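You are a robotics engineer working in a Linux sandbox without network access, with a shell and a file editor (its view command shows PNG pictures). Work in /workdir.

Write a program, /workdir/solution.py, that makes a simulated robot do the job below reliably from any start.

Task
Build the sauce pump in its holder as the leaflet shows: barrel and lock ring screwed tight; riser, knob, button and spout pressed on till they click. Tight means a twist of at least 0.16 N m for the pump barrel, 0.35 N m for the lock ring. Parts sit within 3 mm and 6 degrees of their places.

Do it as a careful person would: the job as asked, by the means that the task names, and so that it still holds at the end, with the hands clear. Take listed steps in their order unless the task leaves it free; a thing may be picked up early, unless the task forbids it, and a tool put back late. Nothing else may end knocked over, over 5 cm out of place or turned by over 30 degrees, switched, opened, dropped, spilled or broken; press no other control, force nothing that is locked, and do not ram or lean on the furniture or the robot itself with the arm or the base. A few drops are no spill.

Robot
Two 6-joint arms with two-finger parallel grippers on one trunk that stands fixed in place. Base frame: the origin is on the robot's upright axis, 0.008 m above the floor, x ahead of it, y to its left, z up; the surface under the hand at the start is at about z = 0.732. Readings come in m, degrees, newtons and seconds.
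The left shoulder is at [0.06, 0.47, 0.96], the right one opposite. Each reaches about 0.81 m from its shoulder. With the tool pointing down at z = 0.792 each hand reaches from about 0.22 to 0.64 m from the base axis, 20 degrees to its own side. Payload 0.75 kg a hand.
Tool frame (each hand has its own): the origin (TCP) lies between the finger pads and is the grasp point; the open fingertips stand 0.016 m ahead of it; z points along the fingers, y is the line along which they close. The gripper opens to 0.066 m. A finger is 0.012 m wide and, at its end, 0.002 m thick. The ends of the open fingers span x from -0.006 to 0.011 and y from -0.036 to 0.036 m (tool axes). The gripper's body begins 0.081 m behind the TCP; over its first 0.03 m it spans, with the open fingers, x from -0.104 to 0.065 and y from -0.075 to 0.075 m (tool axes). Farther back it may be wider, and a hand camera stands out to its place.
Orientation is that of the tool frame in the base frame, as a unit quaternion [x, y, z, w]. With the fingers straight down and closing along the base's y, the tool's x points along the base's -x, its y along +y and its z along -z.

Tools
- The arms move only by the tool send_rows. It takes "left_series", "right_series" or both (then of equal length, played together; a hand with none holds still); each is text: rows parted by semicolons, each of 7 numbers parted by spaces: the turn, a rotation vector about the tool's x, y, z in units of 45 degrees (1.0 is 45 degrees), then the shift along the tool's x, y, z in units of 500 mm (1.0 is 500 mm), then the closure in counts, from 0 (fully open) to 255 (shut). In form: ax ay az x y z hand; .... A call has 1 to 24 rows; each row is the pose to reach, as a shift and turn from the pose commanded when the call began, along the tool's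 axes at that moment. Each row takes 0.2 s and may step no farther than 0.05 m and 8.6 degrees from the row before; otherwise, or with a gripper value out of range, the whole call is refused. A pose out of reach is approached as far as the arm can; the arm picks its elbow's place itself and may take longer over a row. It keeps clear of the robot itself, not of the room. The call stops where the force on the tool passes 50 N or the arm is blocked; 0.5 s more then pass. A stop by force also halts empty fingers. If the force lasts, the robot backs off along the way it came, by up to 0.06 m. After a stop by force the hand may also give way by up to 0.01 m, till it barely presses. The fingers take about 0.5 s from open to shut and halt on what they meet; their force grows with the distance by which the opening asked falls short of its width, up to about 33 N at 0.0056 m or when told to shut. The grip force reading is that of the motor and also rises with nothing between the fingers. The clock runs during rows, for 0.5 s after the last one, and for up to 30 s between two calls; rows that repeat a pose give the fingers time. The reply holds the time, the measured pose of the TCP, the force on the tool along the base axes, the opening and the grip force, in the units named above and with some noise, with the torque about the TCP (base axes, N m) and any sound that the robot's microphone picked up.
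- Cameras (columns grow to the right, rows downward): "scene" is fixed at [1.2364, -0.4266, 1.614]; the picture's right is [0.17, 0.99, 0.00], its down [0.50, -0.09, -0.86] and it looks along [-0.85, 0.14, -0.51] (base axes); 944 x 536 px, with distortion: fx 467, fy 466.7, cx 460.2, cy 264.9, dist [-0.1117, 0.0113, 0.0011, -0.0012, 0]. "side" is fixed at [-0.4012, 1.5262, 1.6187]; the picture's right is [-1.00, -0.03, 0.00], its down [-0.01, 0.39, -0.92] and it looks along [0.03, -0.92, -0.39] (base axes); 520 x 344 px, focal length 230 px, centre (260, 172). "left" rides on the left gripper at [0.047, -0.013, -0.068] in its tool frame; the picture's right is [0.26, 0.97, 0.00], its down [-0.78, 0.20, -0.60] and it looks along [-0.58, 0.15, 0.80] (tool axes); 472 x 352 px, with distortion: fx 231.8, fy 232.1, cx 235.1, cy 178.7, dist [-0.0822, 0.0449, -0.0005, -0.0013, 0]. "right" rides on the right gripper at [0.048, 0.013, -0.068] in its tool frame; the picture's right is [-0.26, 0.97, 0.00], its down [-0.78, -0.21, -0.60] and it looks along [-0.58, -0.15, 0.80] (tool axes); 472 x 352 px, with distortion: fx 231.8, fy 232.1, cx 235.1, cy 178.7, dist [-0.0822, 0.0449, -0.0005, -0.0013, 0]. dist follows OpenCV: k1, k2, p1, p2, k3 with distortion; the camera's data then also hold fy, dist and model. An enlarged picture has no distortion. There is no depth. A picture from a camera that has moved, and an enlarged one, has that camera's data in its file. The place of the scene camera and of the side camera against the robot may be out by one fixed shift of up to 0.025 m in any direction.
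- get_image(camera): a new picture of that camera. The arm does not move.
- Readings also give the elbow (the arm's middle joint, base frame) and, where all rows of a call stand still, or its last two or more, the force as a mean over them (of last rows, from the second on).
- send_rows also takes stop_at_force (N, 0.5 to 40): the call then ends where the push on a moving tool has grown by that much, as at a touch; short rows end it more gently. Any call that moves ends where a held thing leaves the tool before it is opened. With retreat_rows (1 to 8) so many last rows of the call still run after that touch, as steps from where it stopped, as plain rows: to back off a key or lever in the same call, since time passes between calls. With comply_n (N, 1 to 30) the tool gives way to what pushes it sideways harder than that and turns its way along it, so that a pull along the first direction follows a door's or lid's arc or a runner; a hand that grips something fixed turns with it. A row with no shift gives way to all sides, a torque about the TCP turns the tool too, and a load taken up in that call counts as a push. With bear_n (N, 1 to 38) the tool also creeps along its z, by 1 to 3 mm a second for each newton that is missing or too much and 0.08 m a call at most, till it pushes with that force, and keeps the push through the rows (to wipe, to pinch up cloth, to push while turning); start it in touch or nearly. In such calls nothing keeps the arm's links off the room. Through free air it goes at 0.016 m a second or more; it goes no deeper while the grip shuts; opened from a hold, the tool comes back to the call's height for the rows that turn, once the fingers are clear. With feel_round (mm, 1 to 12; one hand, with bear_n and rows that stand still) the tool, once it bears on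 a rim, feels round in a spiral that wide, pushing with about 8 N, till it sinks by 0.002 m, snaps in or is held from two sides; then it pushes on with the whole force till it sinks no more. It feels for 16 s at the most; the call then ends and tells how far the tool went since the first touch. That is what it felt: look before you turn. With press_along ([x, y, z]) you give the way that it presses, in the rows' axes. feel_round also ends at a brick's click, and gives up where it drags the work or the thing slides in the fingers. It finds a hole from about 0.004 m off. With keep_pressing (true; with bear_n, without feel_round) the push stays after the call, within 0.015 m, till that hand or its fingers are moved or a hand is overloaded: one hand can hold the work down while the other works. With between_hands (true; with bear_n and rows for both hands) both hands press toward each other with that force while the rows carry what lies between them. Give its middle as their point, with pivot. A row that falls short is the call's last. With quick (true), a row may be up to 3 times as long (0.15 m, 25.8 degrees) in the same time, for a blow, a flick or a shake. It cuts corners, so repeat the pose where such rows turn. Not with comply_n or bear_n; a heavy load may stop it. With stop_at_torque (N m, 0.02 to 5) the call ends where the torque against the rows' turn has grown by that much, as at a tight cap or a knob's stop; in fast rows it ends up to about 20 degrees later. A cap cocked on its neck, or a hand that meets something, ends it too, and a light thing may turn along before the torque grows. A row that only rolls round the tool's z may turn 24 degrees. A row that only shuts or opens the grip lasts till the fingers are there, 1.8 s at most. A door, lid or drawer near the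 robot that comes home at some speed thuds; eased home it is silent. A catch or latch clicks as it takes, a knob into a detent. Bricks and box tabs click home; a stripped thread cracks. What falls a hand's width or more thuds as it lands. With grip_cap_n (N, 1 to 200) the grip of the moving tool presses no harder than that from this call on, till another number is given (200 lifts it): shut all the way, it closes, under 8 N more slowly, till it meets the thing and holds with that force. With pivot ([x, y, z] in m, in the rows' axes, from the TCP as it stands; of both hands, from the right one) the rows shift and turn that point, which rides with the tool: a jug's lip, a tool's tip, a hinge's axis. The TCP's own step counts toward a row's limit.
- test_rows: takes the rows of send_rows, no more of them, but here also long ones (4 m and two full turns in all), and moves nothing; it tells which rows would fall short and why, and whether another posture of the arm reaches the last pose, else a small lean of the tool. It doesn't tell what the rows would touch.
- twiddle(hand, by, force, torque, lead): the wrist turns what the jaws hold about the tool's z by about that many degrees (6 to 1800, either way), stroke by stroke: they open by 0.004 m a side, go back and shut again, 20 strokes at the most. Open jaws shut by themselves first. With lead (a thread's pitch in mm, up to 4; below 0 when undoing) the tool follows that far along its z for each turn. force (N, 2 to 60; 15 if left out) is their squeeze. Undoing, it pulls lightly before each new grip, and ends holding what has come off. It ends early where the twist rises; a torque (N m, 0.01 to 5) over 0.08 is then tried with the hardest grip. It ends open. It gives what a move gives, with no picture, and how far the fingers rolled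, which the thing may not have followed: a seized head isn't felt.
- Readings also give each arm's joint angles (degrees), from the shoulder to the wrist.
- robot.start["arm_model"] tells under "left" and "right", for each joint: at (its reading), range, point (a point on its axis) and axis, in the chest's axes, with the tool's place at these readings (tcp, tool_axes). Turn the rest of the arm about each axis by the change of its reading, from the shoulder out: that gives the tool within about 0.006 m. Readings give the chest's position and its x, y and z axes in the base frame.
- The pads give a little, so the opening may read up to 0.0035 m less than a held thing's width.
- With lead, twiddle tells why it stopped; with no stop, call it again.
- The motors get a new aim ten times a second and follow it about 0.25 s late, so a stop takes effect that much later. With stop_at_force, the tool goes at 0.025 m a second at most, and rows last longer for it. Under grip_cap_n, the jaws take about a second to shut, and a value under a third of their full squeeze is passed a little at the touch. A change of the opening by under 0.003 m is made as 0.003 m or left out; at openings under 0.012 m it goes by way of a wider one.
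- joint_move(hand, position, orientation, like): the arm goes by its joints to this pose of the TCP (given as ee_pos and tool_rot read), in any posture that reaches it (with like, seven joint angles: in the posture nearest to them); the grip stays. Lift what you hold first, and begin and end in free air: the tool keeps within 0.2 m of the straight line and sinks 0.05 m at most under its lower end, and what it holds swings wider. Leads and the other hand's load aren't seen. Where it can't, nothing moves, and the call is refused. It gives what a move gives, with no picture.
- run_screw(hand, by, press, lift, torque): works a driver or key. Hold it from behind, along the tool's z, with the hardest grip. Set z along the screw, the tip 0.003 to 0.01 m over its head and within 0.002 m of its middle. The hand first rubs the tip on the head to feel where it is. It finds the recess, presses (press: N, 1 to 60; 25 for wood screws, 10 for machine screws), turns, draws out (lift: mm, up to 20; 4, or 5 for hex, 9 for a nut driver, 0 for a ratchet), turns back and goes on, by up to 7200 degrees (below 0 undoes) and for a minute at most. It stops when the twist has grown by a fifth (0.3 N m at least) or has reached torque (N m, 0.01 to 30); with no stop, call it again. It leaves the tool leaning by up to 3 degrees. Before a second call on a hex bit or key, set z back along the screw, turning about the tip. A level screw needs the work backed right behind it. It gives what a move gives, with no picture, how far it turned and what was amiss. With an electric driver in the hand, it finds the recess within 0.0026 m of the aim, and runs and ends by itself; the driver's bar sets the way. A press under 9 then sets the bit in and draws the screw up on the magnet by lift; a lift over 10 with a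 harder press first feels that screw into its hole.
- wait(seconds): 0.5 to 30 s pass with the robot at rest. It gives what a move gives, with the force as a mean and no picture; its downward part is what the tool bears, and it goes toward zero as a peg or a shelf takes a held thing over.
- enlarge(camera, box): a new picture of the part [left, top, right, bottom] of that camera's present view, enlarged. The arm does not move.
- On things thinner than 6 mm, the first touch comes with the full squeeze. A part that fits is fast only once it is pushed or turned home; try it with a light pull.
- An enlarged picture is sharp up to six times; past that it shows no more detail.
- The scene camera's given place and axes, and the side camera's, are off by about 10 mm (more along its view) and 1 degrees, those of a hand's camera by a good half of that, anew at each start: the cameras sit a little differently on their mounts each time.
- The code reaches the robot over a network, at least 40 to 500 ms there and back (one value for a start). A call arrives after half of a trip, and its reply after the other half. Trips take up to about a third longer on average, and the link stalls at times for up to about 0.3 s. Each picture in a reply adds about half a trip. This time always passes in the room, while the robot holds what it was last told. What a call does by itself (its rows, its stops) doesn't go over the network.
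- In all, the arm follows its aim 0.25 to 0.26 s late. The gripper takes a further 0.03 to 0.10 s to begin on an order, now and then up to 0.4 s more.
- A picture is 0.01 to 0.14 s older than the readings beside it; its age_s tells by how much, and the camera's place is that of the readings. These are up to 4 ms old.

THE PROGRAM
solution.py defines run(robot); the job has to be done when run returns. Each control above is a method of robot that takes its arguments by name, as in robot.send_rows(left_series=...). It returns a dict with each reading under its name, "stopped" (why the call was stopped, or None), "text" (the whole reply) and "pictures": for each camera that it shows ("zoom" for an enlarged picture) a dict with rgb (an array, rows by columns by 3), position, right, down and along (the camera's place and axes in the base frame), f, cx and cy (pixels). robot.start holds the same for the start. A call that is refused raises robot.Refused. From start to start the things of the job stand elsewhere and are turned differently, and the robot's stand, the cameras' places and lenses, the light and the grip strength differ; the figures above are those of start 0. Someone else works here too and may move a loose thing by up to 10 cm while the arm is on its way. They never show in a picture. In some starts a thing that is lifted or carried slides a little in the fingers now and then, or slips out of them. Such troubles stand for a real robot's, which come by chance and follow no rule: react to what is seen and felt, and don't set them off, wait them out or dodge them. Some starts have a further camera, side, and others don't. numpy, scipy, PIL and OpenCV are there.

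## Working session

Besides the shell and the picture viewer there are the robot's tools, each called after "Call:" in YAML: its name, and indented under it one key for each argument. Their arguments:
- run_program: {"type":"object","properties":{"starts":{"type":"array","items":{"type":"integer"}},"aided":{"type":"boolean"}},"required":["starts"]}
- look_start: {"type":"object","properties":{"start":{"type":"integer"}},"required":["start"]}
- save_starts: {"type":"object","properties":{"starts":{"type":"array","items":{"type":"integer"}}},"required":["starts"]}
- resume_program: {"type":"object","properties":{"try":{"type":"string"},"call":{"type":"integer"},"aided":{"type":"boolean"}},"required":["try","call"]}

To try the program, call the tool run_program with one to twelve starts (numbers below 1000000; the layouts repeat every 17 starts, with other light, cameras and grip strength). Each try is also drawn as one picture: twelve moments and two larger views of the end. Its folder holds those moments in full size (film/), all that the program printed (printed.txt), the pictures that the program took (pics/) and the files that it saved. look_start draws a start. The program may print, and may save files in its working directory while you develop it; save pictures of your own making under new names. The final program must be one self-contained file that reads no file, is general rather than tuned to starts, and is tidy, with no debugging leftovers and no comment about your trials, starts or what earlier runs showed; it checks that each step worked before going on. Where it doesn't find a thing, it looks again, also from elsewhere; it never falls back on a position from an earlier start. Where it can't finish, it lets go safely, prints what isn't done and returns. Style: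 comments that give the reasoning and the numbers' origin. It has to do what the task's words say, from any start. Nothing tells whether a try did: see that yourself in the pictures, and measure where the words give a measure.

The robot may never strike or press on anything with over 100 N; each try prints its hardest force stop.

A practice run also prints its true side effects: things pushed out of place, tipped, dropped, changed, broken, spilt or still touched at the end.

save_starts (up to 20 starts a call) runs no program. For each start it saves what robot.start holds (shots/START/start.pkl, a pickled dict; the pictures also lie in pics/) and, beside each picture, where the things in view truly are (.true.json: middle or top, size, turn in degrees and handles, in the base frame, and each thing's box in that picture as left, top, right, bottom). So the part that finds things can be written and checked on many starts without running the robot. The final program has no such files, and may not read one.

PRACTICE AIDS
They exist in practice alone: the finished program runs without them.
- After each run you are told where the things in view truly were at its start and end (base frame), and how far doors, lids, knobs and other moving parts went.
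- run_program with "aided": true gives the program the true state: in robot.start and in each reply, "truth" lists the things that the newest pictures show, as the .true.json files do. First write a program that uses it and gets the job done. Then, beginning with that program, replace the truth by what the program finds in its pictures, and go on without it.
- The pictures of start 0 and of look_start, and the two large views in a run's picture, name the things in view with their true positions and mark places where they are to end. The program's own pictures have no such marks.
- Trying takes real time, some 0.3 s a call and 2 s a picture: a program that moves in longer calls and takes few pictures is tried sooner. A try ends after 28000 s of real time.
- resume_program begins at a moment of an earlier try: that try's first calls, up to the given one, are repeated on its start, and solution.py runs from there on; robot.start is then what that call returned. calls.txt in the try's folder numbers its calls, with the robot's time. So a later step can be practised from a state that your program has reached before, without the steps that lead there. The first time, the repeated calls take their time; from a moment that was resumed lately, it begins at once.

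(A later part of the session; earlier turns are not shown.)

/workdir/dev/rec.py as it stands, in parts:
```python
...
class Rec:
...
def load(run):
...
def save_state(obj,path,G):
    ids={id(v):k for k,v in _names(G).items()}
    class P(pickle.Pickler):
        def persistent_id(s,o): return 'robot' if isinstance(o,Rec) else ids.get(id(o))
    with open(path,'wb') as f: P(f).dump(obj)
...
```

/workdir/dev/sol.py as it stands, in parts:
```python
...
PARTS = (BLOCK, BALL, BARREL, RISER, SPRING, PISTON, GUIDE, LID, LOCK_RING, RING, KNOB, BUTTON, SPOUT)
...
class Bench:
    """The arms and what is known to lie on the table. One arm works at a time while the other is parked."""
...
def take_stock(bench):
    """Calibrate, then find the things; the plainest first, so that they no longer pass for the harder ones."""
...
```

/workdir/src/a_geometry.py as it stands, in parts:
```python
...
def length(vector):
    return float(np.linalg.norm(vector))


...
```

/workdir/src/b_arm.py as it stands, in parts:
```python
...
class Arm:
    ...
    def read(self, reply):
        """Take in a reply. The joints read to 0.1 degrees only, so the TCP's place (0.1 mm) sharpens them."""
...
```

```bash
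cd /workdir; cat src/i_find.py; cat dev/rec.py dev/build.py dev/off.py dev/util.py dev/exp_looks.py dev/exp_a.py tmp/p1.py; ls runs
```

```text
# ---------------------------------------------------------------- finding things

def ramp(values, start, end):
    return np.clip((values - start) / (end - start), 0, 1)


def tint(colours, name, neutral):
    """How much a colour is of that name (0 to 1).

    Colours are logarithms of the ratio to the bare table's, so that grey things show the cast given as neutral.
    """
    light, cast = colours.mean(-1), colours[..., ::2] - colours[..., 1:2]
    if neutral is None:
        return np.ones_like(light)
    red, blue = np.moveaxis(cast - neutral, -1, 0)
    plain = ramp(np.hypot(red, blue) - length(neutral), 0.3, 0.1)
    grey = ramp((cast @ neutral + 0.001) / (neutral @ neutral + 0.002), 0.1, 0.6)
    return {"green": lambda: ramp(red + blue, -0.2, -0.45) * ramp(red, -0.02, -0.15),
            "yellow": lambda: ramp(cast[..., 1], 0, -0.15) * ramp(blue, -0.2, -0.35) * ramp(np.abs(red - 0.1), 0.35, 0.2),
            "red": lambda: ramp(red, 0.35, 0.55),
            "blue": lambda: ramp(blue - red, 0.2, 0.4),
            "black": lambda: ramp(light, -0.15, -0.45) * plain,
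            "white": lambda: ramp(light, -0.1, 0.2) * grey * plain,
            "steel": lambda: (0.25 + 0.75 * grey) * plain}[name]()


def seen_from_above(kind, rest, ceiling):
    """What shows from above: points and directions of the level lines, points of the faces and points just beside."""
    shape, back, chance = kind.shape, inverse(rest), np.random.default_rng(0)
    eyes = apply(back, [rot_z(way) @ rot_y(slant) @ UP for way, slant in ((0, 0), (40, 50), (130, 65), (220, 80), (310, 35))])
    # Glints on a steel tube run like its outlines as seen from the side.
    shiny = kind.colour == "steel" and abs(rest[2, 2]) < 0.5
    points, tangents = (np.vstack(column) for column in
                        zip(*[shape.lines(eye, shape.radius / 40) for eye in eyes[:5 if shiny else 1]]))
    shown = ~shape.hides(points, eyes[0])
    points, tangents = apply(rest, points[shown]), tangents[shown] @ rest[:3, :3].T
    keep = chance.permutation(np.nonzero((points[:, 2] < ceiling) & (np.abs(tangents[:, 2]) < (0.1 if shiny else 0.9)))[0])[:150]
    corners = apply(rest, shape.points)
    columns = np.repeat(chance.uniform(corners.min(0) - 14 * MM, corners.max(0) + 14 * MM, (1500, 1, 3)), 58, axis=1)
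    columns[..., 2] = np.linspace(ceiling, 1 * MM, 58)
    depths = shape.depth(apply(back, columns))
    faces = columns[np.arange(len(columns)), (depths < 0).argmax(1)][depths.min(1) < 0]
    # The holder is known by its black wall, not by its plate.
    faces = faces[faces[:, 2] > 10 * MM] if shape is HOLDER.shape else faces
    beside = columns[np.arange(len(columns)), depths.argmin(1)][np.abs(depths.min(1) - 10 * MM) < 4 * MM]
    return points[keep], np.arctan2(tangents[keep, 1], tangents[keep, 0]), faces[:48], beside[:48]


class Chart:
    """The table seen from above, merged from many views.

    Each view is laid on a stack of level planes. A thing's level edges fall together only on the plane at their own
    height, where they add up, while shadows, glints and edges at other heights blur away.
    """
    CELL, LAYER, LAYERS = 1.5 * MM, 4 * MM, 15
    CEILING = (LAYERS - 1) * LAYER

    def __init__(self, views, table, low, high):
        self.views, self.table, self.low = views, table, np.array(low)
        size = 8 * np.ceil((np.array(high) - low) / self.CELL / 8).astype(int)
        self.edges = np.zeros((self.LAYERS, *size, 2), np.float32)
        self.colours = np.zeros((self.LAYERS, *size, 3), np.float32)
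        self.seen = np.zeros((self.LAYERS, *size), np.float32)
        coarse = self.low + (np.stack(np.indices(size // 8), -1) * 8 + 3.5) * self.CELL
        for view in views:
            self.add(view, coarse)
        self.edges /= self.seen[..., None] + 0.3
        self.colours /= self.seen[..., None] + 1e-6
        self.colours = self.colours.astype(np.float16)
        self.sharp = self.edges.view(np.complex64)[..., 0]
        self.soft = np.empty_like(self.sharp)
        for layer, soft in zip(self.edges, self.soft):
            soft[:] = cv2.GaussianBlur(layer, (0, 0), 2.2).view(np.complex64)[..., 0]
            layer[:] = cv2.GaussianBlur(layer, (0, 0), 0.6)
        self.open = (self.seen[2] > 0.1).astype(np.float32)
        del self.seen

    def add(self, view, coarse):
        clear = view.clear().astype(np.float32)
        picture = np.dstack([view.rgb.astype(np.float32), clear])
        for layer in range(self.LAYERS):
            grid = np.dstack([coarse, np.full(coarse.shape[:2], self.table + layer * self.LAYER)])
            pixels, away = view.project(grid), np.linalg.norm(grid - view.eye, axis=-1)
            # Steep, near views show a thing most as it looks from above.
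            weight = np.clip(((view.eye[2] - grid[..., 2]) / away - 0.6) / 0.3, 0, 1) * np.minimum(0.3 / away, 1) ** 2
            rows, columns = np.nonzero(weight * view.contains(pixels, -10))
            if not len(rows):
                continue
            part = np.s_[rows.min():rows.max() + 1, columns.min():columns.max() + 1]
            cells = layer, *[slice(8 * span.start, 8 * span.stop) for span in part]
            pixels, weight = (cv2.resize(a[part].astype(np.float32), None, fx=8, fy=8) for a in (pixels, weight))
            flat = sample(picture, pixels)
            weight *= cv2.erode(flat[..., 3], np.ones((5, 5)), borderValue=0)
            if layer == 0:
                bare = np.median(flat[::4, ::4, :3][weight[::4, ::4] > 0], axis=0) if weight[::4, ::4].any() else None
            if bare is None:
                return
            field = edge_field(flat[..., :3])
            self.edges[cells] += field * (weight / (np.hypot(field[..., 0], field[..., 1]) + 0.35))[..., None]
            self.colours[cells] += np.log((flat[..., :3] + 8) / (bare + 8)) * weight[..., None]
            self.seen[cells] += weight

    def best_views(self, point, count=4):
        """The views that show a point nearest and steepest, the best one last."""
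        showing = [view for view in self.views if view.contains(view.project(point), 15) and not any(
            shape.hides(apply(inverse(place), [point]), apply(inverse(place), view.eye)) for shape, place in view.hiders)]
        return sorted(showing, key=lambda view: (view.eye[2] - point[2]) / length(view.eye - point) ** 2)[-count:]

    def cells(self, points):
        """Steps through the flattened stack that make up these offsets."""
        rows, columns = self.open.shape
        steps = np.round(points / [self.CELL, self.CELL, self.LAYER]).astype(int)
        return (steps[..., 2] * rows + steps[..., 0]) * columns + steps[..., 1]

    def erase(self, kind, place):
        """Take a known thing out, so that it passes for nothing else. What may lie on it still shows."""
        corners = (apply(place, kind.shape.points)[:, :2] - self.low) / self.CELL
        mask = cv2.fillConvexPoly(np.zeros(self.open.shape, np.uint8),
                                  cv2.convexHull(corners[:, ::-1].round().astype(np.int32)), 1)
        rows, columns = np.nonzero(cv2.dilate(mask, cv2.getStructuringElement(cv2.MORPH_ELLIPSE, (7, 7))))
        carries = kind in CARRIERS
        self.open[rows, columns] = np.minimum(self.open[rows, columns], 0.6 * carries)
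        if carries:
            lines = apply(place, kind.shape.lines(apply(inverse(place), place[:3, 3] + UP), self.CELL)[0])
            # On a plane above or below it, an edge is smeared by about a third of the difference in height.
            tree = cKDTree((lines - np.r_[self.low, self.table]) * [1, 1, 0.15])
            for layer in range(self.LAYERS):
                spots = np.c_[rows * self.CELL, columns * self.CELL, np.full(len(rows), 0.15 * layer * self.LAYER)]
                near = tree.query(spots, distance_upper_bound=5 * MM)[0]
                self.sharp[layer, rows, columns] *= near > 3 * MM
                self.soft[layer, rows, columns] *= near > 4.5 * MM

    def cast_of(self, kind, place):
        """The cast that a white or steel thing shows."""
        rest = shifted(place, -np.r_[place[:2, 3], self.table])
        faces = seen_from_above(kind, rest, self.CEILING)[2] + np.r_[place[:2, 3] - self.low, 0]
        colour = np.median(self.colours.reshape(-1, 3).take(self.cells(faces), axis=0, mode="clip"), axis=0)
        return (colour[::2] - colour[1]).astype(np.float32)

    def match(self, edges, tints, pattern, spots, yaw, share=1):
        """How well a pattern, turned by yaw, fits at each of these spots (offsets from the chart's corner)."""
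        points, angles, faces, beside = (column[:int(share * len(column)) + 1] for column in pattern)
        lines, inner, outer = (field.take(self.cells(spots)[:, None] + self.cells(marks @ rot_z(yaw).T), mode="clip")
                               for field, marks in ((edges, points), (tints, faces), (tints, beside)))
        lines = (lines @ np.exp(2j * (angles + np.radians(yaw))).astype(np.complex64)).real / len(angles)
        return (lines + 0.1) * (inner.mean(1) - 0.6 * outer.mean(1)).clip(0)

    def guesses(self, kind, rests, allowed, neutral, most=12):
        """The best poses for a kind, with their scores. allowed(points) tells where its middle may be."""
        tints = np.array([np.minimum(tint(layer.astype(np.float32), kind.colour, neutral), self.open)
                          for layer in self.colours], np.float32)
        grid = np.argwhere(self.open[::4, ::4]) * 4 * self.CELL
        grid = np.c_[grid, np.zeros(len(grid))]
        corner = np.r_[self.low, self.table]
        grid = grid[allowed(corner + grid)]
        near = (np.argwhere(np.ones((7, 7, 3))) - [3, 3, 0]) * [self.CELL, self.CELL, self.LAYER]
        found = []
        for rest in rests if len(grid) else ():
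            pattern = seen_from_above(kind, rest, self.CEILING)
            turns = kind.symmetry == "none" or abs(rest[2, 2]) < 0.99
            step = min(12, np.degrees(9 * MM / kind.shape.radius))
            yaws = np.arange(0, 360, step) if turns else [0]
            scores = np.array([self.match(self.soft, tints, pattern, grid, yaw, 0.33) for yaw in yaws])
            for _ in range(4 * most):
                i, j = np.unravel_index(scores.argmax(), scores.shape)
                if scores[i, j] <= 0:
                    break
                scores[np.ix_(np.abs(wrap(np.array(yaws) - yaws[i])) < 2.5 * step,
                              np.abs(grid - grid[j]).max(1) < 0.4 * kind.shape.radius + 4 * MM)] = 0
                fine = yaws[i] + step * np.array([-0.5, -0.25, 0, 0.25, 0.5] if turns else [0])
                close = np.array([self.match(self.sharp, tints, pattern, grid[j] + near, yaw) for yaw in fine])
                # Most things lie on the table itself rather than on the board or on the holder's plate.
                close *= 1 - 15 * near[:, 2]
                a, b = np.unravel_index(close.argmax(), close.shape)
                found.append((close[a, b], pose(rot_z(fine[a]), corner + grid[j] + near[b]) @ rest))
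        best = []
        for score, place in sorted(found, key=lambda entry: -entry[0]):
            if all(kind.apart(place, other) > 0.3 * kind.shape.radius + 4 * MM for _, other in best):
                best.append((score, place))
        return best[:most]

    def sparkles(self, neutral, allowed, most=8):
        """Guesses for a ball on the open table. Its outline hardly shows, but it is a small spot of high contrast."""
        colours = self.colours[2].astype(np.float32)
        contrast = np.linalg.norm(colours - cv2.GaussianBlur(colours, (0, 0), 2.5), axis=-1)
        radii = np.hypot(*np.mgrid[-12:13, -12:13]) * self.CELL
        disc, around = (mask / mask.sum() for mask in (radii <= 8 * MM, np.abs(radii - 15 * MM) <= 3 * MM))
        scores = (cv2.filter2D(contrast, -1, disc - 2 * around) * (self.open == 1)
                  * cv2.filter2D(tint(colours, "steel", neutral), -1, disc))
        cells = np.argwhere((scores == cv2.dilate(scores, np.ones((11, 11)))) & (scores > 0))
        spots = np.c_[self.low + cells * self.CELL, np.full(len(cells), self.table)]
        found = [(2 * scores[tuple(cell)], pose(position=spot)) for cell, spot in zip(cells, spots) if allowed(spot[None])]
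        return sorted(found, key=lambda entry: -entry[0])[:most]
"""Development only: a robot wrapper that logs every call and reply."""
import pickle, numpy as np, cv2
class Rec:
    def __init__(s, robot):
        s._r=robot; s.start=robot.start; s.Refused=robot.Refused
        s._f=open('log.pkl','wb'); s._put('start',{},robot.start)
    def _put(s,name,kw,r):
        r=dict(r)
        if r.get('pictures'):
            r['pictures']={c:{**p,'rgb':cv2.imencode('.png',p['rgb'])[1]} for c,p in r['pictures'].items()}
        pickle.dump((name,kw,r),s._f); s._f.flush()
    def note(s,tag,**kw):
        pickle.dump(('note',dict(tag=tag,**kw),{}),s._f); s._f.flush()
    def __getattr__(s,name):
        def f(**kw):
            r=getattr(s._r,name)(**kw); s._put(name,kw,r); return r
        return f
def load(run):
    import glob
    p=run if '/' in str(run) else glob.glob(f'/workdir/runs/{int(run):03d}_*')[0]
    out=[]
    with open(p+'/log.pkl','rb') as f:
        while True:
            try: n,kw,r=pickle.load(f)
            except Exception: break
            for c,pic in (r.get('pictures') or {}).items(): pic['rgb']=cv2.imdecode(pic['rgb'],cv2.IMREAD_COLOR)
            out.append((n,kw,r))
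    return out

def _names(G):
    out={}
    def add(k,v):
        if isinstance(v,type) and v.__module__==G['Arm'].__module__ or type(v).__name__ in('Shape','Kind'): out.setdefault(k,v)
    for k,v in G.items():
        add(k,v)
        if isinstance(v,dict) and k.isupper():
            for kk,vv in v.items(): add(f'{k}/{kk}',vv)
    return out
def save_state(obj,path,G):
    ids={id(v):k for k,v in _names(G).items()}
    class P(pickle.Pickler):
        def persistent_id(s,o): return 'robot' if isinstance(o,Rec) else ids.get(id(o))
    with open(path,'wb') as f: P(f).dump(obj)
def load_state(path,G,robot=None):
    names={**_names(G),'robot':robot}
    class U(pickle.Unpickler):
        def persistent_load(s,k): return names[k]
    return U(open(path,'rb')).load()
"""python3 dev/build.py [main file]: concatenates src/*.py (and an experiment's main) into solution.py and dev/sol.py"""
import sys,glob
src=''.join(open(f).read() for f in sorted(glob.glob('/workdir/src/*.py')))
src+='\n\nimport builtins\ndef log(*a): getattr(builtins,"LOG",print)(*a)\n'
open('/workdir/dev/sol.py','w').write(src)
if len(sys.argv)>1:
    src+="\n\nimport sys\nsys.path.insert(0,'/workdir/dev')\nfrom rec import Rec\n"+open(sys.argv[1]).read()
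open('/workdir/solution.py','w').write(src)
"""offline: arms and views of a logged survey"""
import sys,pickle,os,glob,json,time; sys.path.insert(0,'/workdir/dev')
from sol import *
from util import *
import rec
def raw(run):
    L=rec.load(run)
    class R: start=L[0][2]
    arms={n:Arm(R,n) for n in('left','right')}; views=[]
    for n,kw,r in L[1:]:
        if n=='send_rows':
            for a in arms.values(): a.read(r)
        if n=='get_image' and len(views)<32:
            a=arms[kw['camera']]; v=View(r['pictures'][a.name],a); v.before=a.motors.copy(); v.age=r['pictures'][a.name].get('age_s'); v.truth=r.get('truth',[]); views.append(v)
    return list(arms.values()),views,L
def survey(run):
    arms,views,L=raw(run); c=run+'/cal.pkl'
    if not os.path.exists(c):
        t,m=calibrate(arms,views,0.738); pickle.dump((t,[(a.offset,a.mount) for a in arms]),open(c,'wb'))
    t,cal=pickle.load(open(c,'rb'))
    for a,(o,m) in zip(arms,cal): a.offset,a.mount=o,m
    for v in views: v.locate()
    truth={}
    for v in views:
        for x in v.truth: 
            if not any(n==x['name'] and length(np.array(c)-x['centre'])<.012 for n,c in truth): truth[(x['name'],tuple(x['centre']))]=x
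    return arms,views,t,list(truth.values())
def chart(run,views,t):
    f=run+'/chart.pkl'
    if not os.path.exists(f):
        d=Chart(views,t,(.18,-.75),(.86,.72)); d.views=None; del d.edges; pickle.dump(d,open(f,'wb'))
    c=pickle.load(open(f,'rb')); c.views=views; return c
def state(run,name='state.pkl'):
    import sol
    class U(pickle.Unpickler):
        def persistent_load(s,k): return {**rec._names(vars(sol)),'robot':None}[k]
    return U(open(f'{run}/{name}','rb')).load()
def overlay(v,things,hiders=(),scale=1,g=0.7,cols=((0,255,255),(255,0,255),(255,255,0))):
    im=cv2.resize(gam(v.rgb,g),None,fx=scale,fy=scale,interpolation=cv2.INTER_CUBIC)
    for (sh,P),c in zip(things,cols*9):
        for p in Sighting(v,sh,P,[np.eye(4)],hiders).pixels: cv2.circle(im,tuple(np.round(((p+0.5)*scale-0.5)*8).astype(int)),8,c,-1,cv2.LINE_AA,3)
    return im
import cv2, numpy as np
def sheet(ims,path,cols=4,size=None,labels=None):
    size=size or ims[0].shape[1::-1]; ims=[cv2.resize(np.ascontiguousarray(i),size,interpolation=cv2.INTER_AREA) for i in ims]
    if labels:
        for i,l in zip(ims,labels): cv2.putText(i,str(l),(4,16),0,0.5,(255,255,0),1,cv2.LINE_AA)
    ims+=[ims[0]*0]*(-len(ims)%cols)
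    cv2.imwrite(path,np.vstack([np.hstack(ims[k:k+cols]) for k in range(0,len(ims),cols)])[...,::-1])
def gam(im,g=0.7): return (255*(im/255.)**g).astype(np.uint8)
import pickle,time,rec
def run(robot):
    robot=Rec(robot); b=Bench(robot)
    for a in b.arms: a.follow(a.arc(a.q,PARKED))
    truth={}; views=[]
    for a in b.arms:
        for q in SURVEY:
            b.travel(a,q); r=robot.get_image(camera=a.name); views.append(View(r['pictures'][a.name],a))
            for x in r.get('truth',[]):
                if not any(n==x['name'] and length(np.array(c)-x['centre'])<.012 for n,c in truth): truth[(x['name'],tuple(x['centre']))]=x
    truth=list(truth.values())
    b.table,miss=calibrate(b.arms,views,b.table); c=Chart(views,b.table,(.18,-.75),(.86,.72)); neutral=None; sites=[]
    for k in(LID,HOLDER,BOARD,LEAFLET,DISH,BLOCK,GUIDE,BUTTON,RING,LOCK_RING,KNOB,PISTON,BARREL,RISER,SPOUT,SPRING,BALL):
        g=c.guesses(k,k.usual_rests(),lambda p:np.ones(len(p),bool),neutral); R=[]
        for sc,P in g:
            Q,sh=fit(k.shape,P,c.best_views(apply(P,k.shape.middle)),(4,4,2,2,2,6)); R.append((sc*sh,sc,Thing(k,Q)))
        R.sort(key=lambda r:-r[0]); S=[]
        for r in R:
            if all(length(r[2].middle-s.middle)>(.03 if k is not DISH else .09) for s in S) and (k is not DISH or r[1]>.3): S.append(r[2])
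        T=[np.array(x['centre']) for x in truth if k.name in x['name'] and k not in(DISH,LEAFLET)]
        S=S[:k.count+(k in(RISER,SPOUT,BALL))]
        for x in T:
            if all(length((s.middle-x)[:2])>.025 for s in S): th=Thing(k,k.usual_rests()[0]); th.place=shifted(th.place,x-th.middle); th.told=True; S.append(th)
        for th in S:
            ok=not T or min(length((th.middle-x)[:2]) for x in T)<.025
            if k not in(DISH,LEAFLET) and (k.colour=='steel' or k in(HOLDER,BOARD)):
                try: b.look(th,15,.015); b.look(th,40,.015)
                except Trouble as e: print(k.name,e)
            sites.append((th,ok))
            if ok: b.things.append(th); c.erase(k,th.place)
        if k is LID: neutral=c.cast_of(LID,S[0].place)
    rec.save_state(dict(b=b,sites=sites,truth=truth,neutral=neutral,views=views),'state.pkl',globals())
import pickle,time,rec
def run(robot):
    robot=Rec(robot); np.set_printoptions(linewidth=200,suppress=True,precision=2)
    run='/workdir/runs/011_start21'
    robot.start['pictures']=rec.load(run)[0][2]['pictures']
    arms=[Arm(robot,'left'),Arm(robot,'right')]; table,cal=pickle.load(open(run+'/cal.pkl','rb'))
    for a,(o,m) in zip(arms,cal): a.offset,a.mount=o,m; a.aim=a.motors-np.mean(a.friction(a.motors),0)
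    a=arms[0]; X=np.array([0.55,0.30,table])
    a.swing(tool_pose(X+[0,0,.2],-20,20)); a.swing(tool_pose(X+[0,0,.1],-20,20))
    p=a.tool[:3,3]
    for k in range(4): a.read(robot.wait(seconds=0.5)); print('drift',(a.tool[:3,3]-p)*1e3)
    q0=a.q.copy(); shots=[]
    for j in range(6):
        for s in(1,-1,1,-1):
            d=np.eye(6)[j]*np.radians(2)*s; a.follow([q0+d,q0+d,q0+d/2,q0]); a.read(robot.wait(seconds=0.5))
            v=View(robot.enlarge(camera='left',box=[176,20,294,108])['pictures']['zoom'],a); shots.append((j,s,v.rgb,v.place,v.focal,v.centre,v.motors,a.motors))
    pickle.dump(shots,open('shots.pkl','wb'))
    for j in range(5):
        out=[]
        for s in(1,-1):
            d=np.eye(6)[j]*s; a.follow([q0-d*.03,q0-d*.03,q0-d*.015,q0]); m=a.motors[j]; o=[]
            for k in range(10): a.send([a.aim+d*np.radians(.05)]); o.append(np.degrees(a.motors[j]-m)*s)
            print('steps',j,s,np.array(o))
    a.set_gap(0); a.move(tool_pose(X+[0,0,.04],-20,20)); a.move(tool_pose(X+[0,0,.022],-20,20),step=.005)
    T=a.forward(a.aim)
    for k in list(range(2,42,2))+[30,20,10,0,-10]:
        a.send([a.solve(shifted(T,[0,0,-k*MM]))[0]]*3); print('press',k,(a.tool[:3,3]-X)*1e3,a.force,a.reply['left_moment'],np.degrees(a.aim-a.motors),a.reply['stopped'])
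    print(a.reply['text'])
    a.move(shifted(a.tool,[0,0,.1]))
import sys; sys.path.insert(0,'/workdir/dev')
from off import *
import builtins; builtins.LOG=lambda *a:None
Z={BLOCK:(0,5,.03),BALL:(0,17,.04),BARREL:(0,23,.04),RISER:(66,23,.04),SPRING:(0,90,.05),PISTON:(0,69,.07),GUIDE:(0,114,.075),LID:(0,108.5,.08),LOCK_RING:(0,111,.075),RING:(0,138,.05),KNOB:(0,165,.03),BUTTON:(0,183,.03),SPOUT:(66,115,.03)}
def world(s):
    run=glob.glob(f'/workdir/runs/01[13]_start{s}')[0]; arms,views,t,truth=survey(run); G=pickle.load(open(run+'/guess.pkl','rb'))
    b=Bench.__new__(Bench); b.arms,b.table,b.things,b.held,b.working=arms,t,[],None,None
    for k in (HOLDER,BOARD,LEAFLET,DISH): 
        g,r=G[k.name]; b.things+=[Thing(k,g[i][1]) for i in r[:k.count]]
    for k in PARTS:
        for x in [x for x in truth if k.name in x['name']][:k.count]:
            tilt=x.get('tilt',0); g,r=G[k.name]
            if k in(BLOCK,LID) : P=g[r[0]][1]
            elif k is SPOUT: P=g[r[0]][1] if r else k.usual_rests()[0]
            elif k in(BARREL,RISER): P=pose(rot_z(x['yaw'])@rot_y(tilt)) if not r else g[r[0]][1]
            else: P=np.eye(4)
            th=Thing(k,P); m=np.array(x['centre']); m[2]=max(m[2],t+(th.middle-th.skin)[:,2].max()) if m[2]-t-(th.middle-th.skin)[:,2].max()>.0035 else t+(th.middle-th.skin)[:,2].max(); th.place=shifted(th.place,m-th.middle); b.things.append(th)
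    return b
if __name__=='__main__':
  print({k.name[-5:]:len(grips(k)[0]) for k in PARTS})
  for s in map(int,sys.argv[1:]):
    b=world(s); H=b.things[0].place; out=f'{s} ({H[0,3]:.2f},{H[1,3]:.2f}):'; t0=time.time()
    for k in PARTS:
        for n,th in enumerate([t for t in b.things if t.kind is k]):
            x,z,lift=Z[k]
            if k is BALL: x,z=(0,34) if n==0 else (66,36)
            goal=Stop(H@pose(position=[x*MM,0,(z+9*n*(k is RING))*MM]),0,lift); o=''
            for _ in range(8):
                c,f=cheapest_chain(b,th,[goal],[])
                if c>4: c,f=cheapest_chain(b,th,[goal],free_stops(b,th))
                if f is None: o+='FAIL'; break
                if not o: o=f'{c:.0f}:'
                stop,arm,tool,w=f; lean=angle_between(tool[:3,2],-UP)
                if stop is None: b.held,b.grip,b.width,b.working=th,inverse(tool)@th.place,w,arm; o+=f'{arm.name[0].upper()}{lean:.0f}'
                else:
                    th.place=k.like(tool@b.grip); b.held=None; o+=f'>{lean:.0f}' if abs(angle_between(tool[:3,2],-UP))>=0 else ''
                    if stop is goal: break
                    o+='u' if stop.place[2,2]>.9 else 'l'
            b.held=None; th.place=goal.place if k is not SPRING else shifted(goal.place,[0,0,-.066]); out+=f' {k.name.split()[-1][:3]} {o}'
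    print(out,f'{time.time()-t0:.0f}s',flush=True)
003_start0
004_start0
005_start0
006_start0
007_start0
008_start0
008_start4
009_start0
011_start17
011_start18
011_start19
011_start20
011_start21
011_start22
011_start23
011_start24
011_start25
012_start21
013_start26
013_start27
013_start28
013_start29
013_start30
013_start31
013_start32
013_start33
014_start18
014_start21
014_start22
014_start25
014_start26
014_start27
014_start29
014_start31
```

View /workdir/start0/pics/000_scene.png

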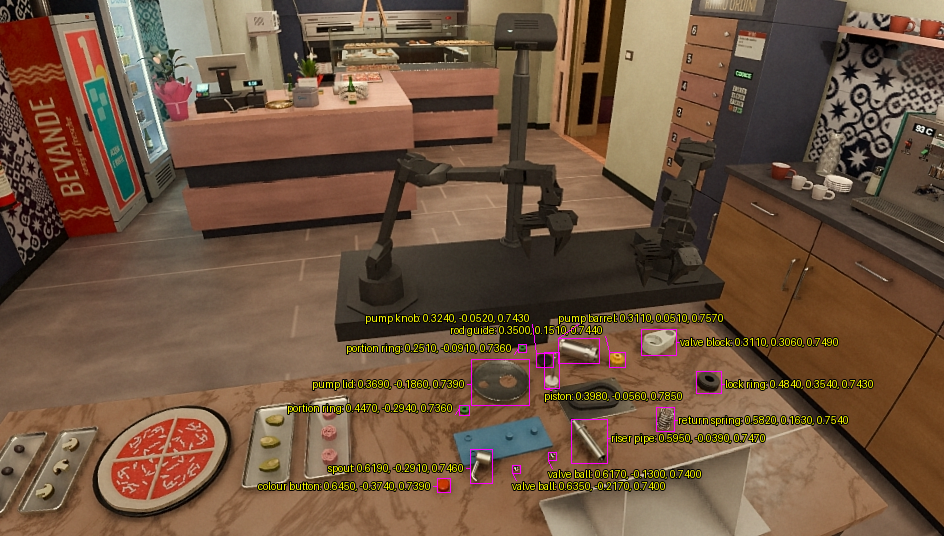

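```bash
cd /workdir; du -sh runs; df -h . | tail -1; free -m; nproc; python3 - <<'E'
import sys; sys.path.insert(0,'dev')
import rec
L=rec.load('/workdir/runs/011_start21')
for n,kw,r in L:
    if r.get('truth'):
        print(n,r['truth'][:2]); break
print([ (n,len(r.get('truth',[]))) for n,kw,r in L[:12]])
print(L[3][2]['text'])
E
cat > dev/rec_add.py <<'E'
E
rm dev/rec_add.py
python3 - <<'E'
p='/workdir/dev/rec.py'; s=open(p).read()
s=s.replace("""        s._f=open('log.pkl','wb'); s._put('start',{},robot.start)
    def _put(s,name,kw,r):
        r=dict(r)
""","""        s._f=open('log.pkl','wb'); s.calls=-1; s.truth=[]; s.now=0; s._put('start',{},robot.start)
    def _put(s,name,kw,r):
        r=dict(r); s.calls+=1; s.now=r.get('time_s',s.now)
        new=r.get('truth') or []
        for x in new:
            same=[t for t in s.truth if t['name']==x['name'] and not any(t is n for n in new)]
            near=[t for t in same if np.linalg.norm(np.array(t['centre'])-x['centre'])<.006]
            drop=near if x['name'] in('valve ball','portion ring') else same
            s.truth=[t for t in s.truth if not any(t is d for d in drop)]+[x]
""")
open(p,'w').write(s)
E
cat > dev/exp_stock.py <<'E'
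import pickle,time,rec
def run(robot):
    robot=Rec(robot); b=Bench(robot); t0=time.process_time()
    try: take_stock(b)
    finally:
        print('calls',robot.calls,'sim',robot.now,'cpu',round(time.process_time()-t0))
        rec.save_state(dict(b=b,truth=robot.truth,calls=robot.calls),'state.pkl',globals())
    o=''
    for k in PARTS:
        T=[np.array(x['centre']) for x in robot.truth if k.name in x['name']]; M=[t for t in b.things if t.kind is k]
        e=[round(min([length((t.middle-x)[:2]) for x in T]+[.999])*1e3) for t in M]
        if len(M)!=k.count or max(e)>12: o+=f' {k.name}:{e}'
    print('BAD',o,[t.kind.name for t in b.things if t.kind not in PARTS])
E
python3 dev/build.py dev/exp_stock.py
```

```text
447M	runs
/dev/vda        252G  2.0G   80G   3% /
               total        used        free      shared  buff/cache   available
Mem:            3984         327        3171          13         710        3657
Swap:              0           0           0
2
start [{'name': 'valve block', 'centre': [0.329, -0.041, 0.75], 'size': [0.112, 0.056, 0.034], 'yaw': 70.0, 'tilt': 0, 'foot_top_z': [0.733, 0.767]}, {'name': 'valve ball', 'centre': [0.454, -0.425, 0.741], 'size': [0.016, 0.016, 0.016], 'yaw': -127.0, 'tilt': 0, 'foot_top_z': [0.733, 0.749]}]
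[('start', 16), ('send_rows', 16), ('send_rows', 16), ('send_rows', 16), ('send_rows', 16), ('get_image', 16), ('send_rows', 16), ('get_image', 16), ('send_rows', 16), ('get_image', 16), ('send_rows', 16), ('get_image', 16)]
time_s: 12.0
left_ee_pos: [0.4394, 0.2176, 1.0605]
left_tool_rot: [0.949, 0.149, 0.245, 0.128]
left_ft_force: [-4.2, 2.9, -2.6]
left_moment: [0.07, 0.18, 0.08]
left_finger_gap: 0.066
left_grip_force: 0.2
left_joint angles: [38.1, -0.7, 0.0, 96.6, -12.7, 54.1, -119.4]
left_elbow: [0.104, 0.4351, 1.261]
right_ee_pos: [0.2483, -0.504, 1.0694]
right_tool_rot: [0.087, 0.995, 0.002, 0.053]
right_ft_force: [5.7, -0.9, 1.8]
right_moment: [-0.04, -0.18, -0.01]
right_finger_gap: 0.066
right_grip_force: 0.0
right_joint angles: [-11.2, -35.9, 0.0, 120.1, 0.9, 89.9, -1.3]
right_elbow: [-0.065, -0.4451, 1.2379]
left joints allow a turn about the tool's z of: [50.0, -290.0]
chest position: [-0.0001, -0.0001, 0.9601]
chest axes: [[1.0, 0.0, 0.0], [0.0, 1.0, 0.0], [0.0, 0.0, 1.0]]
head pan, tilt: [4.1, 43.1]
```

Call:
run_program:
  starts: [17,18,19,20,21]
  aided: true

```text
start 17: the program ran to its end; ended at 266 s after 110 calls; force stops 0; side effects: none; picture: runs/015_start17/film.png
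truly, at the start (base frame, m): valve block middle [0.311, 0.306, 0.749], turned 107.0 degrees; valve ball middle [0.617, -0.13, 0.74], turned 30.0 degrees; valve ball middle [0.635, -0.217, 0.74], turned -135.0 degrees; return spring middle [0.582, 0.163, 0.754], turned 159.0 degrees; piston middle [0.398, -0.056, 0.785], turned -65.0 degrees; rod guide middle [0.35, 0.151, 0.744], turned 177.0 degrees; pump lid middle [0.369, -0.186, 0.739], turned -90.0 degrees; portion ring middle [0.447, -0.294, 0.736], turned -92.0 degrees; pump barrel middle [0.31, 0.05, 0.757], turned -131.0 degrees; riser pipe middle [0.59, -0.04, 0.747], turned 12.0 degrees; lock ring middle [0.484, 0.354, 0.743], turned -135.0 degrees; pump knob middle [0.324, -0.052, 0.743], turned -128.0 degrees; colour button middle [0.645, -0.374, 0.739], turned 115.0 degrees; spout middle [0.619, -0.291, 0.746], turned -27.0 degrees; drying board middle [0.553, -0.225, 0.743], turned -86.0 degrees
truly, at the end (base frame, m): valve block middle [0.311, 0.306, 0.749], turned 107.0 degrees; valve ball middle [0.617, -0.13, 0.74], turned 30.0 degrees; valve ball middle [0.635, -0.217, 0.74], turned -135.0 degrees; return spring middle [0.582, 0.163, 0.754], turned 159.0 degrees; piston middle [0.398, -0.056, 0.785], turned -65.0 degrees; rod guide middle [0.35, 0.151, 0.744], turned 177.0 degrees; pump lid middle [0.369, -0.186, 0.739], turned -90.0 degrees; portion ring middle [0.251, -0.091, 0.736], turned 17.0 degrees; pump barrel middle [0.31, 0.05, 0.757], turned -131.0 degrees; riser pipe middle [0.59, -0.04, 0.747], turned 12.0 degrees; lock ring middle [0.484, 0.354, 0.743], turned -135.0 degrees; pump knob middle [0.324, -0.052, 0.743], turned -128.0 degrees; spout middle [0.619, -0.291,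 0.746], turned -27.0 degrees; drying board middle [0.553, -0.225, 0.743], turned -86.0 degrees; pump leaflet middle [0.798, 0.024, 0.864], turned -87.0 degrees
calibrated 0.7326 0.54
examined pump lid [ 0.374 -0.182  0.739] 0.56 1.0
stock pump lid [ 0.374 -0.182  0.739]
stock leaflet [0.775 0.029 0.868]
stock piston [ 0.402 -0.053  0.785]
stock dish [ 0.483 -0.613  0.74 ]
stock dish [ 0.489 -0.743  0.739]
stock valve block [0.311 0.307 0.749]
examined holder [0.475 0.033 0.741] 0.58 1.3
stock holder [0.475 0.033 0.741]
examined drying board [ 0.557 -0.221  0.743] 0.54 1.0
stock drying board [ 0.557 -0.221  0.743]
stock rod guide [0.353 0.153 0.743]
stock colour button [ 0.651 -0.369  0.74 ]
stock portion ring [ 0.255 -0.09   0.737]
stock portion ring [ 0.453 -0.29   0.738]
stock lock ring [0.484 0.357 0.745]
stock pump knob [ 0.328 -0.049  0.745]
examined return spring [0.585 0.168 0.752] 0.44 2.6
stock return spring [0.585 0.168 0.752]
examined pump barrel [0.313 0.051 0.756] 0.43 1.6
stock pump barrel [0.313 0.051 0.756]
examined riser pipe [ 0.593 -0.036  0.746] 0.51 1.1
stock riser pipe [ 0.593 -0.036  0.746]
examined spout [ 0.626 -0.287  0.746] 0.35 0.5
stock spout [ 0.626 -0.287  0.746]
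examined valve ball [ 0.64  -0.211  0.741] 0.59 -0.2
stock valve ball [ 0.64  -0.211  0.741]
examined valve ball [ 0.622 -0.124  0.739] 0.44 1.7
stock valve ball [ 0.622 -0.124  0.739]
calls 110 sim 265.3 cpu 54
BAD  ['leaflet', 'dish', 'dish', 'holder', 'drying board']

start 18: the program ran to its end; ended at 320 s after 123 calls; force stops 0; side effects: none; picture: runs/015_start18/film.png
truly, at the start (base frame, m): valve block middle [0.366, 0.321, 0.763], turned -160.0 degrees; valve ball middle [0.619, -0.507, 0.754], turned -11.0 degrees; valve ball middle [0.473, -0.421, 0.754], turned -49.0 degrees; return spring middle [0.385, 0.104, 0.769], turned 63.0 degrees; piston middle [0.313, 0.121, 0.799], turned -115.0 degrees; rod guide middle [0.346, 0.023, 0.758], turned 40.0 degrees; pump lid middle [0.401, -0.259, 0.753], turned -97.0 degrees; portion ring middle [0.316, -0.367, 0.751], turned 12.0 degrees; portion ring middle [0.353, -0.038, 0.751], turned -12.0 degrees; pump barrel middle [0.52, 0.17, 0.771], turned 8.0 degrees; riser pipe middle [0.67, -0.302, 0.761], turned -95.0 degrees; lock ring middle [0.39, 0.218, 0.757], turned 177.0 degrees; pump knob middle [0.625, -0.451, 0.758], turned -88.0 degrees; colour button middle [0.276, -0.202, 0.754], turned -137.0 degrees; spout middle [0.548, 0.004, 0.764], turned 179.0 degrees; drying board middle [0.551, -0.291, 0.757], turned -92.0 degrees
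truly, at the end (base frame, m): valve block middle [0.366, 0.321, 0.763], turned -160.0 degrees; valve ball middle [0.619, -0.507, 0.754], turned -11.0 degrees; valve ball middle [0.473, -0.421, 0.754], turned -49.0 degrees; return spring middle [0.385, 0.104, 0.769], turned 63.0 degrees; piston middle [0.313, 0.121, 0.799], turned -115.0 degrees; rod guide middle [0.346, 0.023, 0.758], turned 40.0 degrees; pump lid middle [0.401, -0.259, 0.753], turned -97.0 degrees; portion ring middle [0.316, -0.367, 0.751], turned 12.0 degrees; portion ring middle [0.353, -0.038, 0.751], turned -12.0 degrees; pump barrel middle [0.52, 0.17, 0.771], turned 8.0 degrees; riser pipe middle [0.67, -0.302, 0.761], turned -95.0 degrees; lock ring middle [0.39, 0.218, 0.757], turned 177.0 degrees; pump knob middle [0.625, -0.451, 0.758], turned -88.0 degrees; colour button middle [0.276, -0.202, 0.754], turned -137.0 degrees; spout middle [0.548, 0.004, 0.764], turned 179.0 degrees; pump leaflet middle [0.745, 0.071, 0.879], turned -88.0 degrees
calibrated 0.746 0.84
examined pump lid [ 0.4   -0.261  0.752] 0.56 1.4
stock pump lid [ 0.4   -0.261  0.752]
stock leaflet [0.727 0.066 0.879]
stock piston [0.315 0.119 0.8  ]
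stock dish [ 0.433 -0.668  0.755]
stock dish [ 0.551 -0.298  0.753]
stock valve block [0.368 0.319 0.763]
examined holder [ 0.488 -0.026  0.755] 0.53 1.1
stock holder [ 0.488 -0.026  0.755]
stock drying board None
stock rod guide [0.348 0.021 0.758]
stock colour button [ 0.277 -0.203  0.755]
stock portion ring [ 0.355 -0.039  0.75 ]
stock portion ring [ 0.316 -0.368  0.751]
stock lock ring [0.393 0.216 0.758]
stock pump knob [ 0.624 -0.454  0.759]
examined return spring [0.387 0.103 0.767] 0.35 0.5
stock return spring [0.387 0.103 0.767]
examined pump barrel [0.523 0.168 0.77 ] 0.45 1.1
stock pump barrel [0.523 0.168 0.77 ]
examined riser pipe [ 0.671 -0.305  0.762] 0.42 -0.9
stock riser pipe [ 0.671 -0.305  0.762]
examined spout [0.55  0.002 0.761] 0.31 3.6
stock spout [0.55  0.002 0.761]
examined valve ball [ 0.834 -0.113  0.755] 0.11 -1.2
examined valve ball [ 0.619 -0.511  0.753] 0.48 0.5
stock valve ball [ 0.619 -0.511  0.753]
examined valve ball [ 0.832 -0.106  0.758] 0.1 -4.3
examined valve ball [0.709 0.286 0.75 ] 0.17 4.0
stock valve ball None
calls 123 sim 319.8 cpu 63
BAD  valve ball:[4] ['leaflet', 'dish', 'dish', 'holder']

start 19: the program ran to its end; ended at 339 s after 128 calls; force stops 0; side effects: none; picture: runs/015_start19/film.png
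truly, at the start (base frame, m): valve block middle [0.341, 0.457, 0.759], turned 86.0 degrees; valve ball middle [0.342, -0.36, 0.75], turned -137.0 degrees; valve ball middle [0.553, 0.07, 0.75], turned -60.0 degrees; return spring middle [0.595, 0.205, 0.764], turned -46.0 degrees; piston middle [0.454, 0.339, 0.795], turned 13.0 degrees; rod guide middle [0.312, 0.204, 0.754], turned -73.0 degrees; pump lid middle [0.384, -0.109, 0.749], turned 178.0 degrees; portion ring middle [0.244, -0.194, 0.746], turned -87.0 degrees; portion ring middle [0.427, -0.216, 0.746], turned 175.0 degrees; pump barrel middle [0.332, 0.09, 0.767], turned 69.0 degrees; riser pipe middle [0.348, -0.291, 0.756], turned -10.0 degrees; lock ring middle [0.508, 0.262, 0.753], turned -152.0 degrees; pump knob middle [0.642, -0.217, 0.753], turned 58.0 degrees; colour button middle [0.634, -0.133, 0.749], turned -15.0 degrees; spout middle [0.507, -0.387, 0.751], turned -2.0 degrees; drying board middle [0.525, -0.159, 0.753], turned -90.0 degrees
truly, at the end (base frame, m): valve block middle [0.341, 0.457, 0.759], turned 86.0 degrees; valve ball middle [0.553, 0.07, 0.75], turned -60.0 degrees; return spring middle [0.595, 0.205, 0.764], turned -46.0 degrees; piston middle [0.454, 0.339, 0.795], turned 13.0 degrees; rod guide middle [0.312, 0.204, 0.754], turned -73.0 degrees; pump lid middle [0.384, -0.109, 0.749], turned 178.0 degrees; portion ring middle [0.244, -0.194, 0.746], turned -87.0 degrees; portion ring middle [0.427, -0.216, 0.746], turned 175.0 degrees; pump barrel middle [0.332, 0.09, 0.767], turned 69.0 degrees; riser pipe middle [0.348, -0.291, 0.756], turned -10.0 degrees; lock ring middle [0.508, 0.262, 0.753], turned -152.0 degrees; pump knob middle [0.642, -0.217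, 0.753], turned 58.0 degrees; colour button middle [0.634, -0.133, 0.749], turned -15.0 degrees; spout middle [0.507, -0.387, 0.751], turned -2.0 degrees; drying board middle [0.525, -0.159, 0.753], turned -90.0 degrees; ham rose middle [0.357, -0.537, 0.754], turned -108.0 degrees
calibrated 0.7431 0.62
stock pump lid [ 0.39  -0.108  0.75 ]
stock leaflet [0.762 0.162 0.879]
stock piston [0.46  0.338 0.796]
stock dish [ 0.428 -0.668  0.753]
stock dish [ 0.429 -0.539  0.753]
stock valve block [0.347 0.456 0.76 ]
examined holder [0.459 0.106 0.751] 0.57 1.9
stock holder [0.459 0.106 0.751]
examined drying board [ 0.532 -0.159  0.754] 0.57 0.5
stock drying board [ 0.532 -0.159  0.754]
stock rod guide [0.319 0.203 0.754]
stock colour button [ 0.641 -0.133  0.751]
stock portion ring [ 0.435 -0.216  0.748]
stock portion ring [ 0.251 -0.194  0.747]
stock lock ring [0.514 0.261 0.753]
stock pump knob [ 0.649 -0.217  0.755]
examined return spring [0.601 0.205 0.762] 0.38 3.0
stock return spring [0.601 0.205 0.762]
examined pump barrel [0.34  0.09  0.765] 0.39 2.7
stock pump barrel [0.34  0.09  0.765]
examined riser pipe [ 0.355 -0.291  0.758] 0.49 0.1
stock riser pipe [ 0.355 -0.291  0.758]
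examined spout [ 0.515 -0.387  0.754] 0.31 4.0
stock spout [ 0.515 -0.387  0.754]
examined valve ball [0.561 0.071 0.75 ] 0.51 0.7
stock valve ball [0.561 0.071 0.75 ]
examined valve ball [ 0.497 -0.062  0.75 ] 0.16 3.6
examined valve ball [0.507 0.138 0.749] 0.11 2.0
examined valve ball [ 0.436 -0.216  0.745] 0.0 6.5
examined valve ball [0.51  0.187 0.745] 0.3 6.1
examined valve ball [ 0.248 -0.19   0.75 ] 0.4 3.0
stock valve ball [ 0.248 -0.19   0.75 ]
calls 128 sim 338.7 cpu 73
BAD  valve ball:[8, 194] ['leaflet', 'dish', 'dish', 'holder', 'drying board']

start 20: the program ran to its end; ended at 305 s after 116 calls; force stops 0; side effects: none; picture: runs/015_start20/film.png
truly, at the start (base frame, m): valve block middle [0.417, 0.457, 0.757], turned -66.0 degrees; valve ball middle [0.479, -0.008, 0.748], turned 97.0 degrees; return spring middle [0.533, 0.414, 0.762], turned -74.0 degrees; piston middle [0.345, 0.382, 0.793], turned -61.0 degrees; rod guide middle [0.419, 0.627, 0.752], turned -86.0 degrees; pump lid middle [0.337, 0.089, 0.747], turned 173.0 degrees; portion ring middle [0.472, 0.043, 0.744], turned -35.0 degrees; pump barrel middle [0.4, 0.299, 0.765], turned -176.0 degrees; riser pipe middle [0.509, 0.303, 0.757], turned 148.0 degrees; lock ring middle [0.282, 0.263, 0.751], turned -123.0 degrees; pump knob middle [0.531, -0.29, 0.751], turned 23.0 degrees; colour button middle [0.432, -0.033, 0.747], turned 128.0 degrees; spout middle [0.641, 0.161, 0.75], turned -98.0 degrees; artichoke quarter middle [0.469, -0.588, 0.75], turned -92.0 degrees; artichoke quarter middle [0.534, -0.581, 0.75], turned 85.0 degrees; ham rose middle [0.454, -0.46, 0.752], turned -100.0 degrees
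truly, at the end (base frame, m): valve block middle [0.417, 0.457, 0.757], turned -66.0 degrees; valve ball middle [0.335, -0.138, 0.748], turned -179.0 degrees; valve ball middle [0.479, -0.008, 0.748], turned 97.0 degrees; return spring middle [0.533, 0.414, 0.762], turned -74.0 degrees; piston middle [0.345, 0.382, 0.793], turned -61.0 degrees; rod guide middle [0.419, 0.627, 0.752], turned -86.0 degrees; pump lid middle [0.337, 0.089, 0.747], turned 173.0 degrees; portion ring middle [0.472, 0.043, 0.744], turned -35.0 degrees; portion ring middle [0.384, -0.042, 0.744], turned -107.0 degrees; pump barrel middle [0.4, 0.299, 0.765], turned -176.0 degrees; riser pipe middle [0.509, 0.303, 0.757], turned 148.0 degrees; lock ring middle [0.282, 0.263, 0.751], turned -123.0 degrees; pump knob middle [0.531, -0.29, 0.751], turned 23.0 degrees; colour button middle [0.432, -0.033, 0.747], turned 128.0 degrees; spout middle [0.641, 0.161, 0.75], turned -98.0 degrees; drying board middle [0.573, -0.064, 0.751], turned -83.0 degrees
calibrated 0.7385 0.71
examined pump lid [0.34  0.087 0.748] 0.55 -1.3
stock pump lid [0.34  0.087 0.748]
stock leaflet [0.777 0.308 0.871]
stock piston [0.348 0.379 0.792]
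stock dish [ 0.531 -0.587  0.745]
stock dish [ 0.517 -0.456  0.745]
stock valve block [0.421 0.453 0.756]
examined holder [0.47  0.185 0.746] 0.53 1.4
stock holder [0.47  0.185 0.746]
examined drying board [ 0.575 -0.068  0.749] 0.54 1.2
stock drying board [ 0.575 -0.068  0.749]
examined rod guide [0.423 0.623 0.752] 0.61 -0.9
stock rod guide [0.423 0.623 0.752]
stock colour button [ 0.434 -0.037  0.748]
stock portion ring [ 0.386 -0.045  0.742]
stock portion ring [0.474 0.039 0.744]
stock lock ring [0.285 0.259 0.75 ]
stock pump knob [ 0.531 -0.295  0.749]
examined return spring [0.536 0.411 0.758] 0.38 1.9
stock return spring [0.536 0.411 0.758]
examined pump barrel [0.403 0.295 0.763] 0.43 1.0
stock pump barrel [0.403 0.295 0.763]
examined riser pipe [0.512 0.299 0.756] 0.42 1.0
stock riser pipe [0.512 0.299 0.756]
examined spout [0.643 0.156 0.748] 0.3 1.4
stock spout [0.643 0.156 0.748]
examined valve ball [ 0.481 -0.012  0.746] 0.71 0.4
stock valve ball [ 0.481 -0.012  0.746]
examined valve ball [ 0.337 -0.141  0.748] 0.52 -1.2
stock valve ball [ 0.337 -0.141  0.748]
calls 116 sim 304.7 cpu 61
BAD  ['leaflet', 'dish', 'dish', 'holder', 'drying board']

start 21: the program ran to its end; ended at 290 s after 126 calls; force stops 0; side effects: none; picture: runs/015_start21/film.png
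truly, at the start (base frame, m): valve block middle [0.329, -0.041, 0.75], turned 70.0 degrees; valve ball middle [0.454, -0.425, 0.741], turned -127.0 degrees; valve ball middle [0.3, -0.283, 0.741], turned 42.0 degrees; return spring middle [0.417, 0.382, 0.755], turned 138.0 degrees; piston middle [0.451, 0.147, 0.786], turned 158.0 degrees; rod guide middle [0.322, 0.085, 0.745], turned -134.0 degrees; pump lid middle [0.418, -0.209, 0.74], turned -93.0 degrees; portion ring middle [0.296, -0.212, 0.737], turned 44.0 degrees; portion ring middle [0.502, -0.382, 0.737], turned -108.0 degrees; pump barrel middle [0.596, -0.077, 0.758], turned -1.0 degrees; riser pipe middle [0.444, -0.053, 0.752], turned -143.0 degrees; lock ring middle [0.316, 0.223, 0.744], turned -34.0 degrees; pump knob middle [0.323, -0.397, 0.744], turned -94.0 degrees; colour button middle [0.682, -0.289, 0.74], turned 57.0 degrees; spout middle [0.611, 0.112, 0.743], turned -74.0 degrees; drying board middle [0.575, -0.255, 0.744], turned -87.0 degrees
truly, at the end (base frame, m): valve block middle [0.329, -0.041, 0.75], turned 70.0 degrees; valve ball middle [0.454, -0.425, 0.741], turned -127.0 degrees; valve ball middle [0.3, -0.283, 0.741], turned 42.0 degrees; return spring middle [0.417, 0.382, 0.755], turned 138.0 degrees; piston middle [0.451, 0.147, 0.786], turned 158.0 degrees; rod guide middle [0.322, 0.085, 0.745], turned -134.0 degrees; pump lid middle [0.418, -0.209, 0.74], turned -93.0 degrees; portion ring middle [0.296, -0.212, 0.737], turned 44.0 degrees; portion ring middle [0.502, -0.382, 0.737], turned -108.0 degrees; pump barrel middle [0.596, -0.077, 0.758], turned -1.0 degrees; riser pipe middle [0.444, -0.053, 0.752], turned -143.0 degrees; lock ring middle [0.316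, 0.223, 0.744], turned -34.0 degrees; pump knob middle [0.323, -0.397, 0.744], turned -94.0 degrees; colour button middle [0.682, -0.289, 0.74], turned 57.0 degrees; spout middle [0.611, 0.112, 0.743], turned -74.0 degrees; drying board middle [0.575, -0.255, 0.744], turned -87.0 degrees
calibrated 0.7322 0.78
examined pump lid [ 0.418 -0.209  0.739] 0.54 0.6
stock pump lid [ 0.418 -0.209  0.739]
stock leaflet [0.64  0.054 0.864]
stock piston [0.45  0.147 0.786]
stock dish [ 0.497 -0.641  0.74 ]
stock dish [0.748 0.056 0.742]
stock valve block [ 0.328 -0.041  0.75 ]
stock holder None
stock drying board None
stock rod guide [0.321 0.085 0.744]
stock colour button [ 0.682 -0.288  0.741]
stock portion ring [ 0.296 -0.213  0.737]
stock portion ring [ 0.503 -0.381  0.737]
stock lock ring [0.314 0.222 0.743]
stock pump knob [ 0.323 -0.397  0.744]
examined return spring [0.414 0.382 0.753] 0.38 1.3
stock return spring [0.414 0.382 0.753]
examined pump barrel [ 0.551 -0.741  0.752] 0.16 10.0
examined pump barrel [ 0.754 -0.146  0.75 ] 0.15 8.1
examined pump barrel [ 0.501 -0.745  0.755] 0.11 9.0
examined pump barrel [0.44  0.037 0.762] 0.09 -5.0
examined pump barrel [ 0.458 -0.036  0.76 ] 0.07 -1.9
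stock pump barrel None
examined riser pipe [ 0.443 -0.053  0.75 ] 0.46 -2.8
stock riser pipe [ 0.443 -0.053  0.75 ]
examined spout [ 0.36  -0.154  0.753] 0.07 0.6
examined spout [ 0.315 -0.232  0.748] 0.1 5.3
stock spout None
examined valve ball [ 0.299 -0.282  0.74 ] 0.57 -0.0
stock valve ball [ 0.299 -0.282  0.74 ]
examined valve ball [ 0.455 -0.424  0.739] 0.53 0.9
stock valve ball [ 0.455 -0.424  0.739]
calls 126 sim 289.6 cpu 60
BAD  pump barrel:[] spout:[] ['leaflet', 'dish', 'dish']
```

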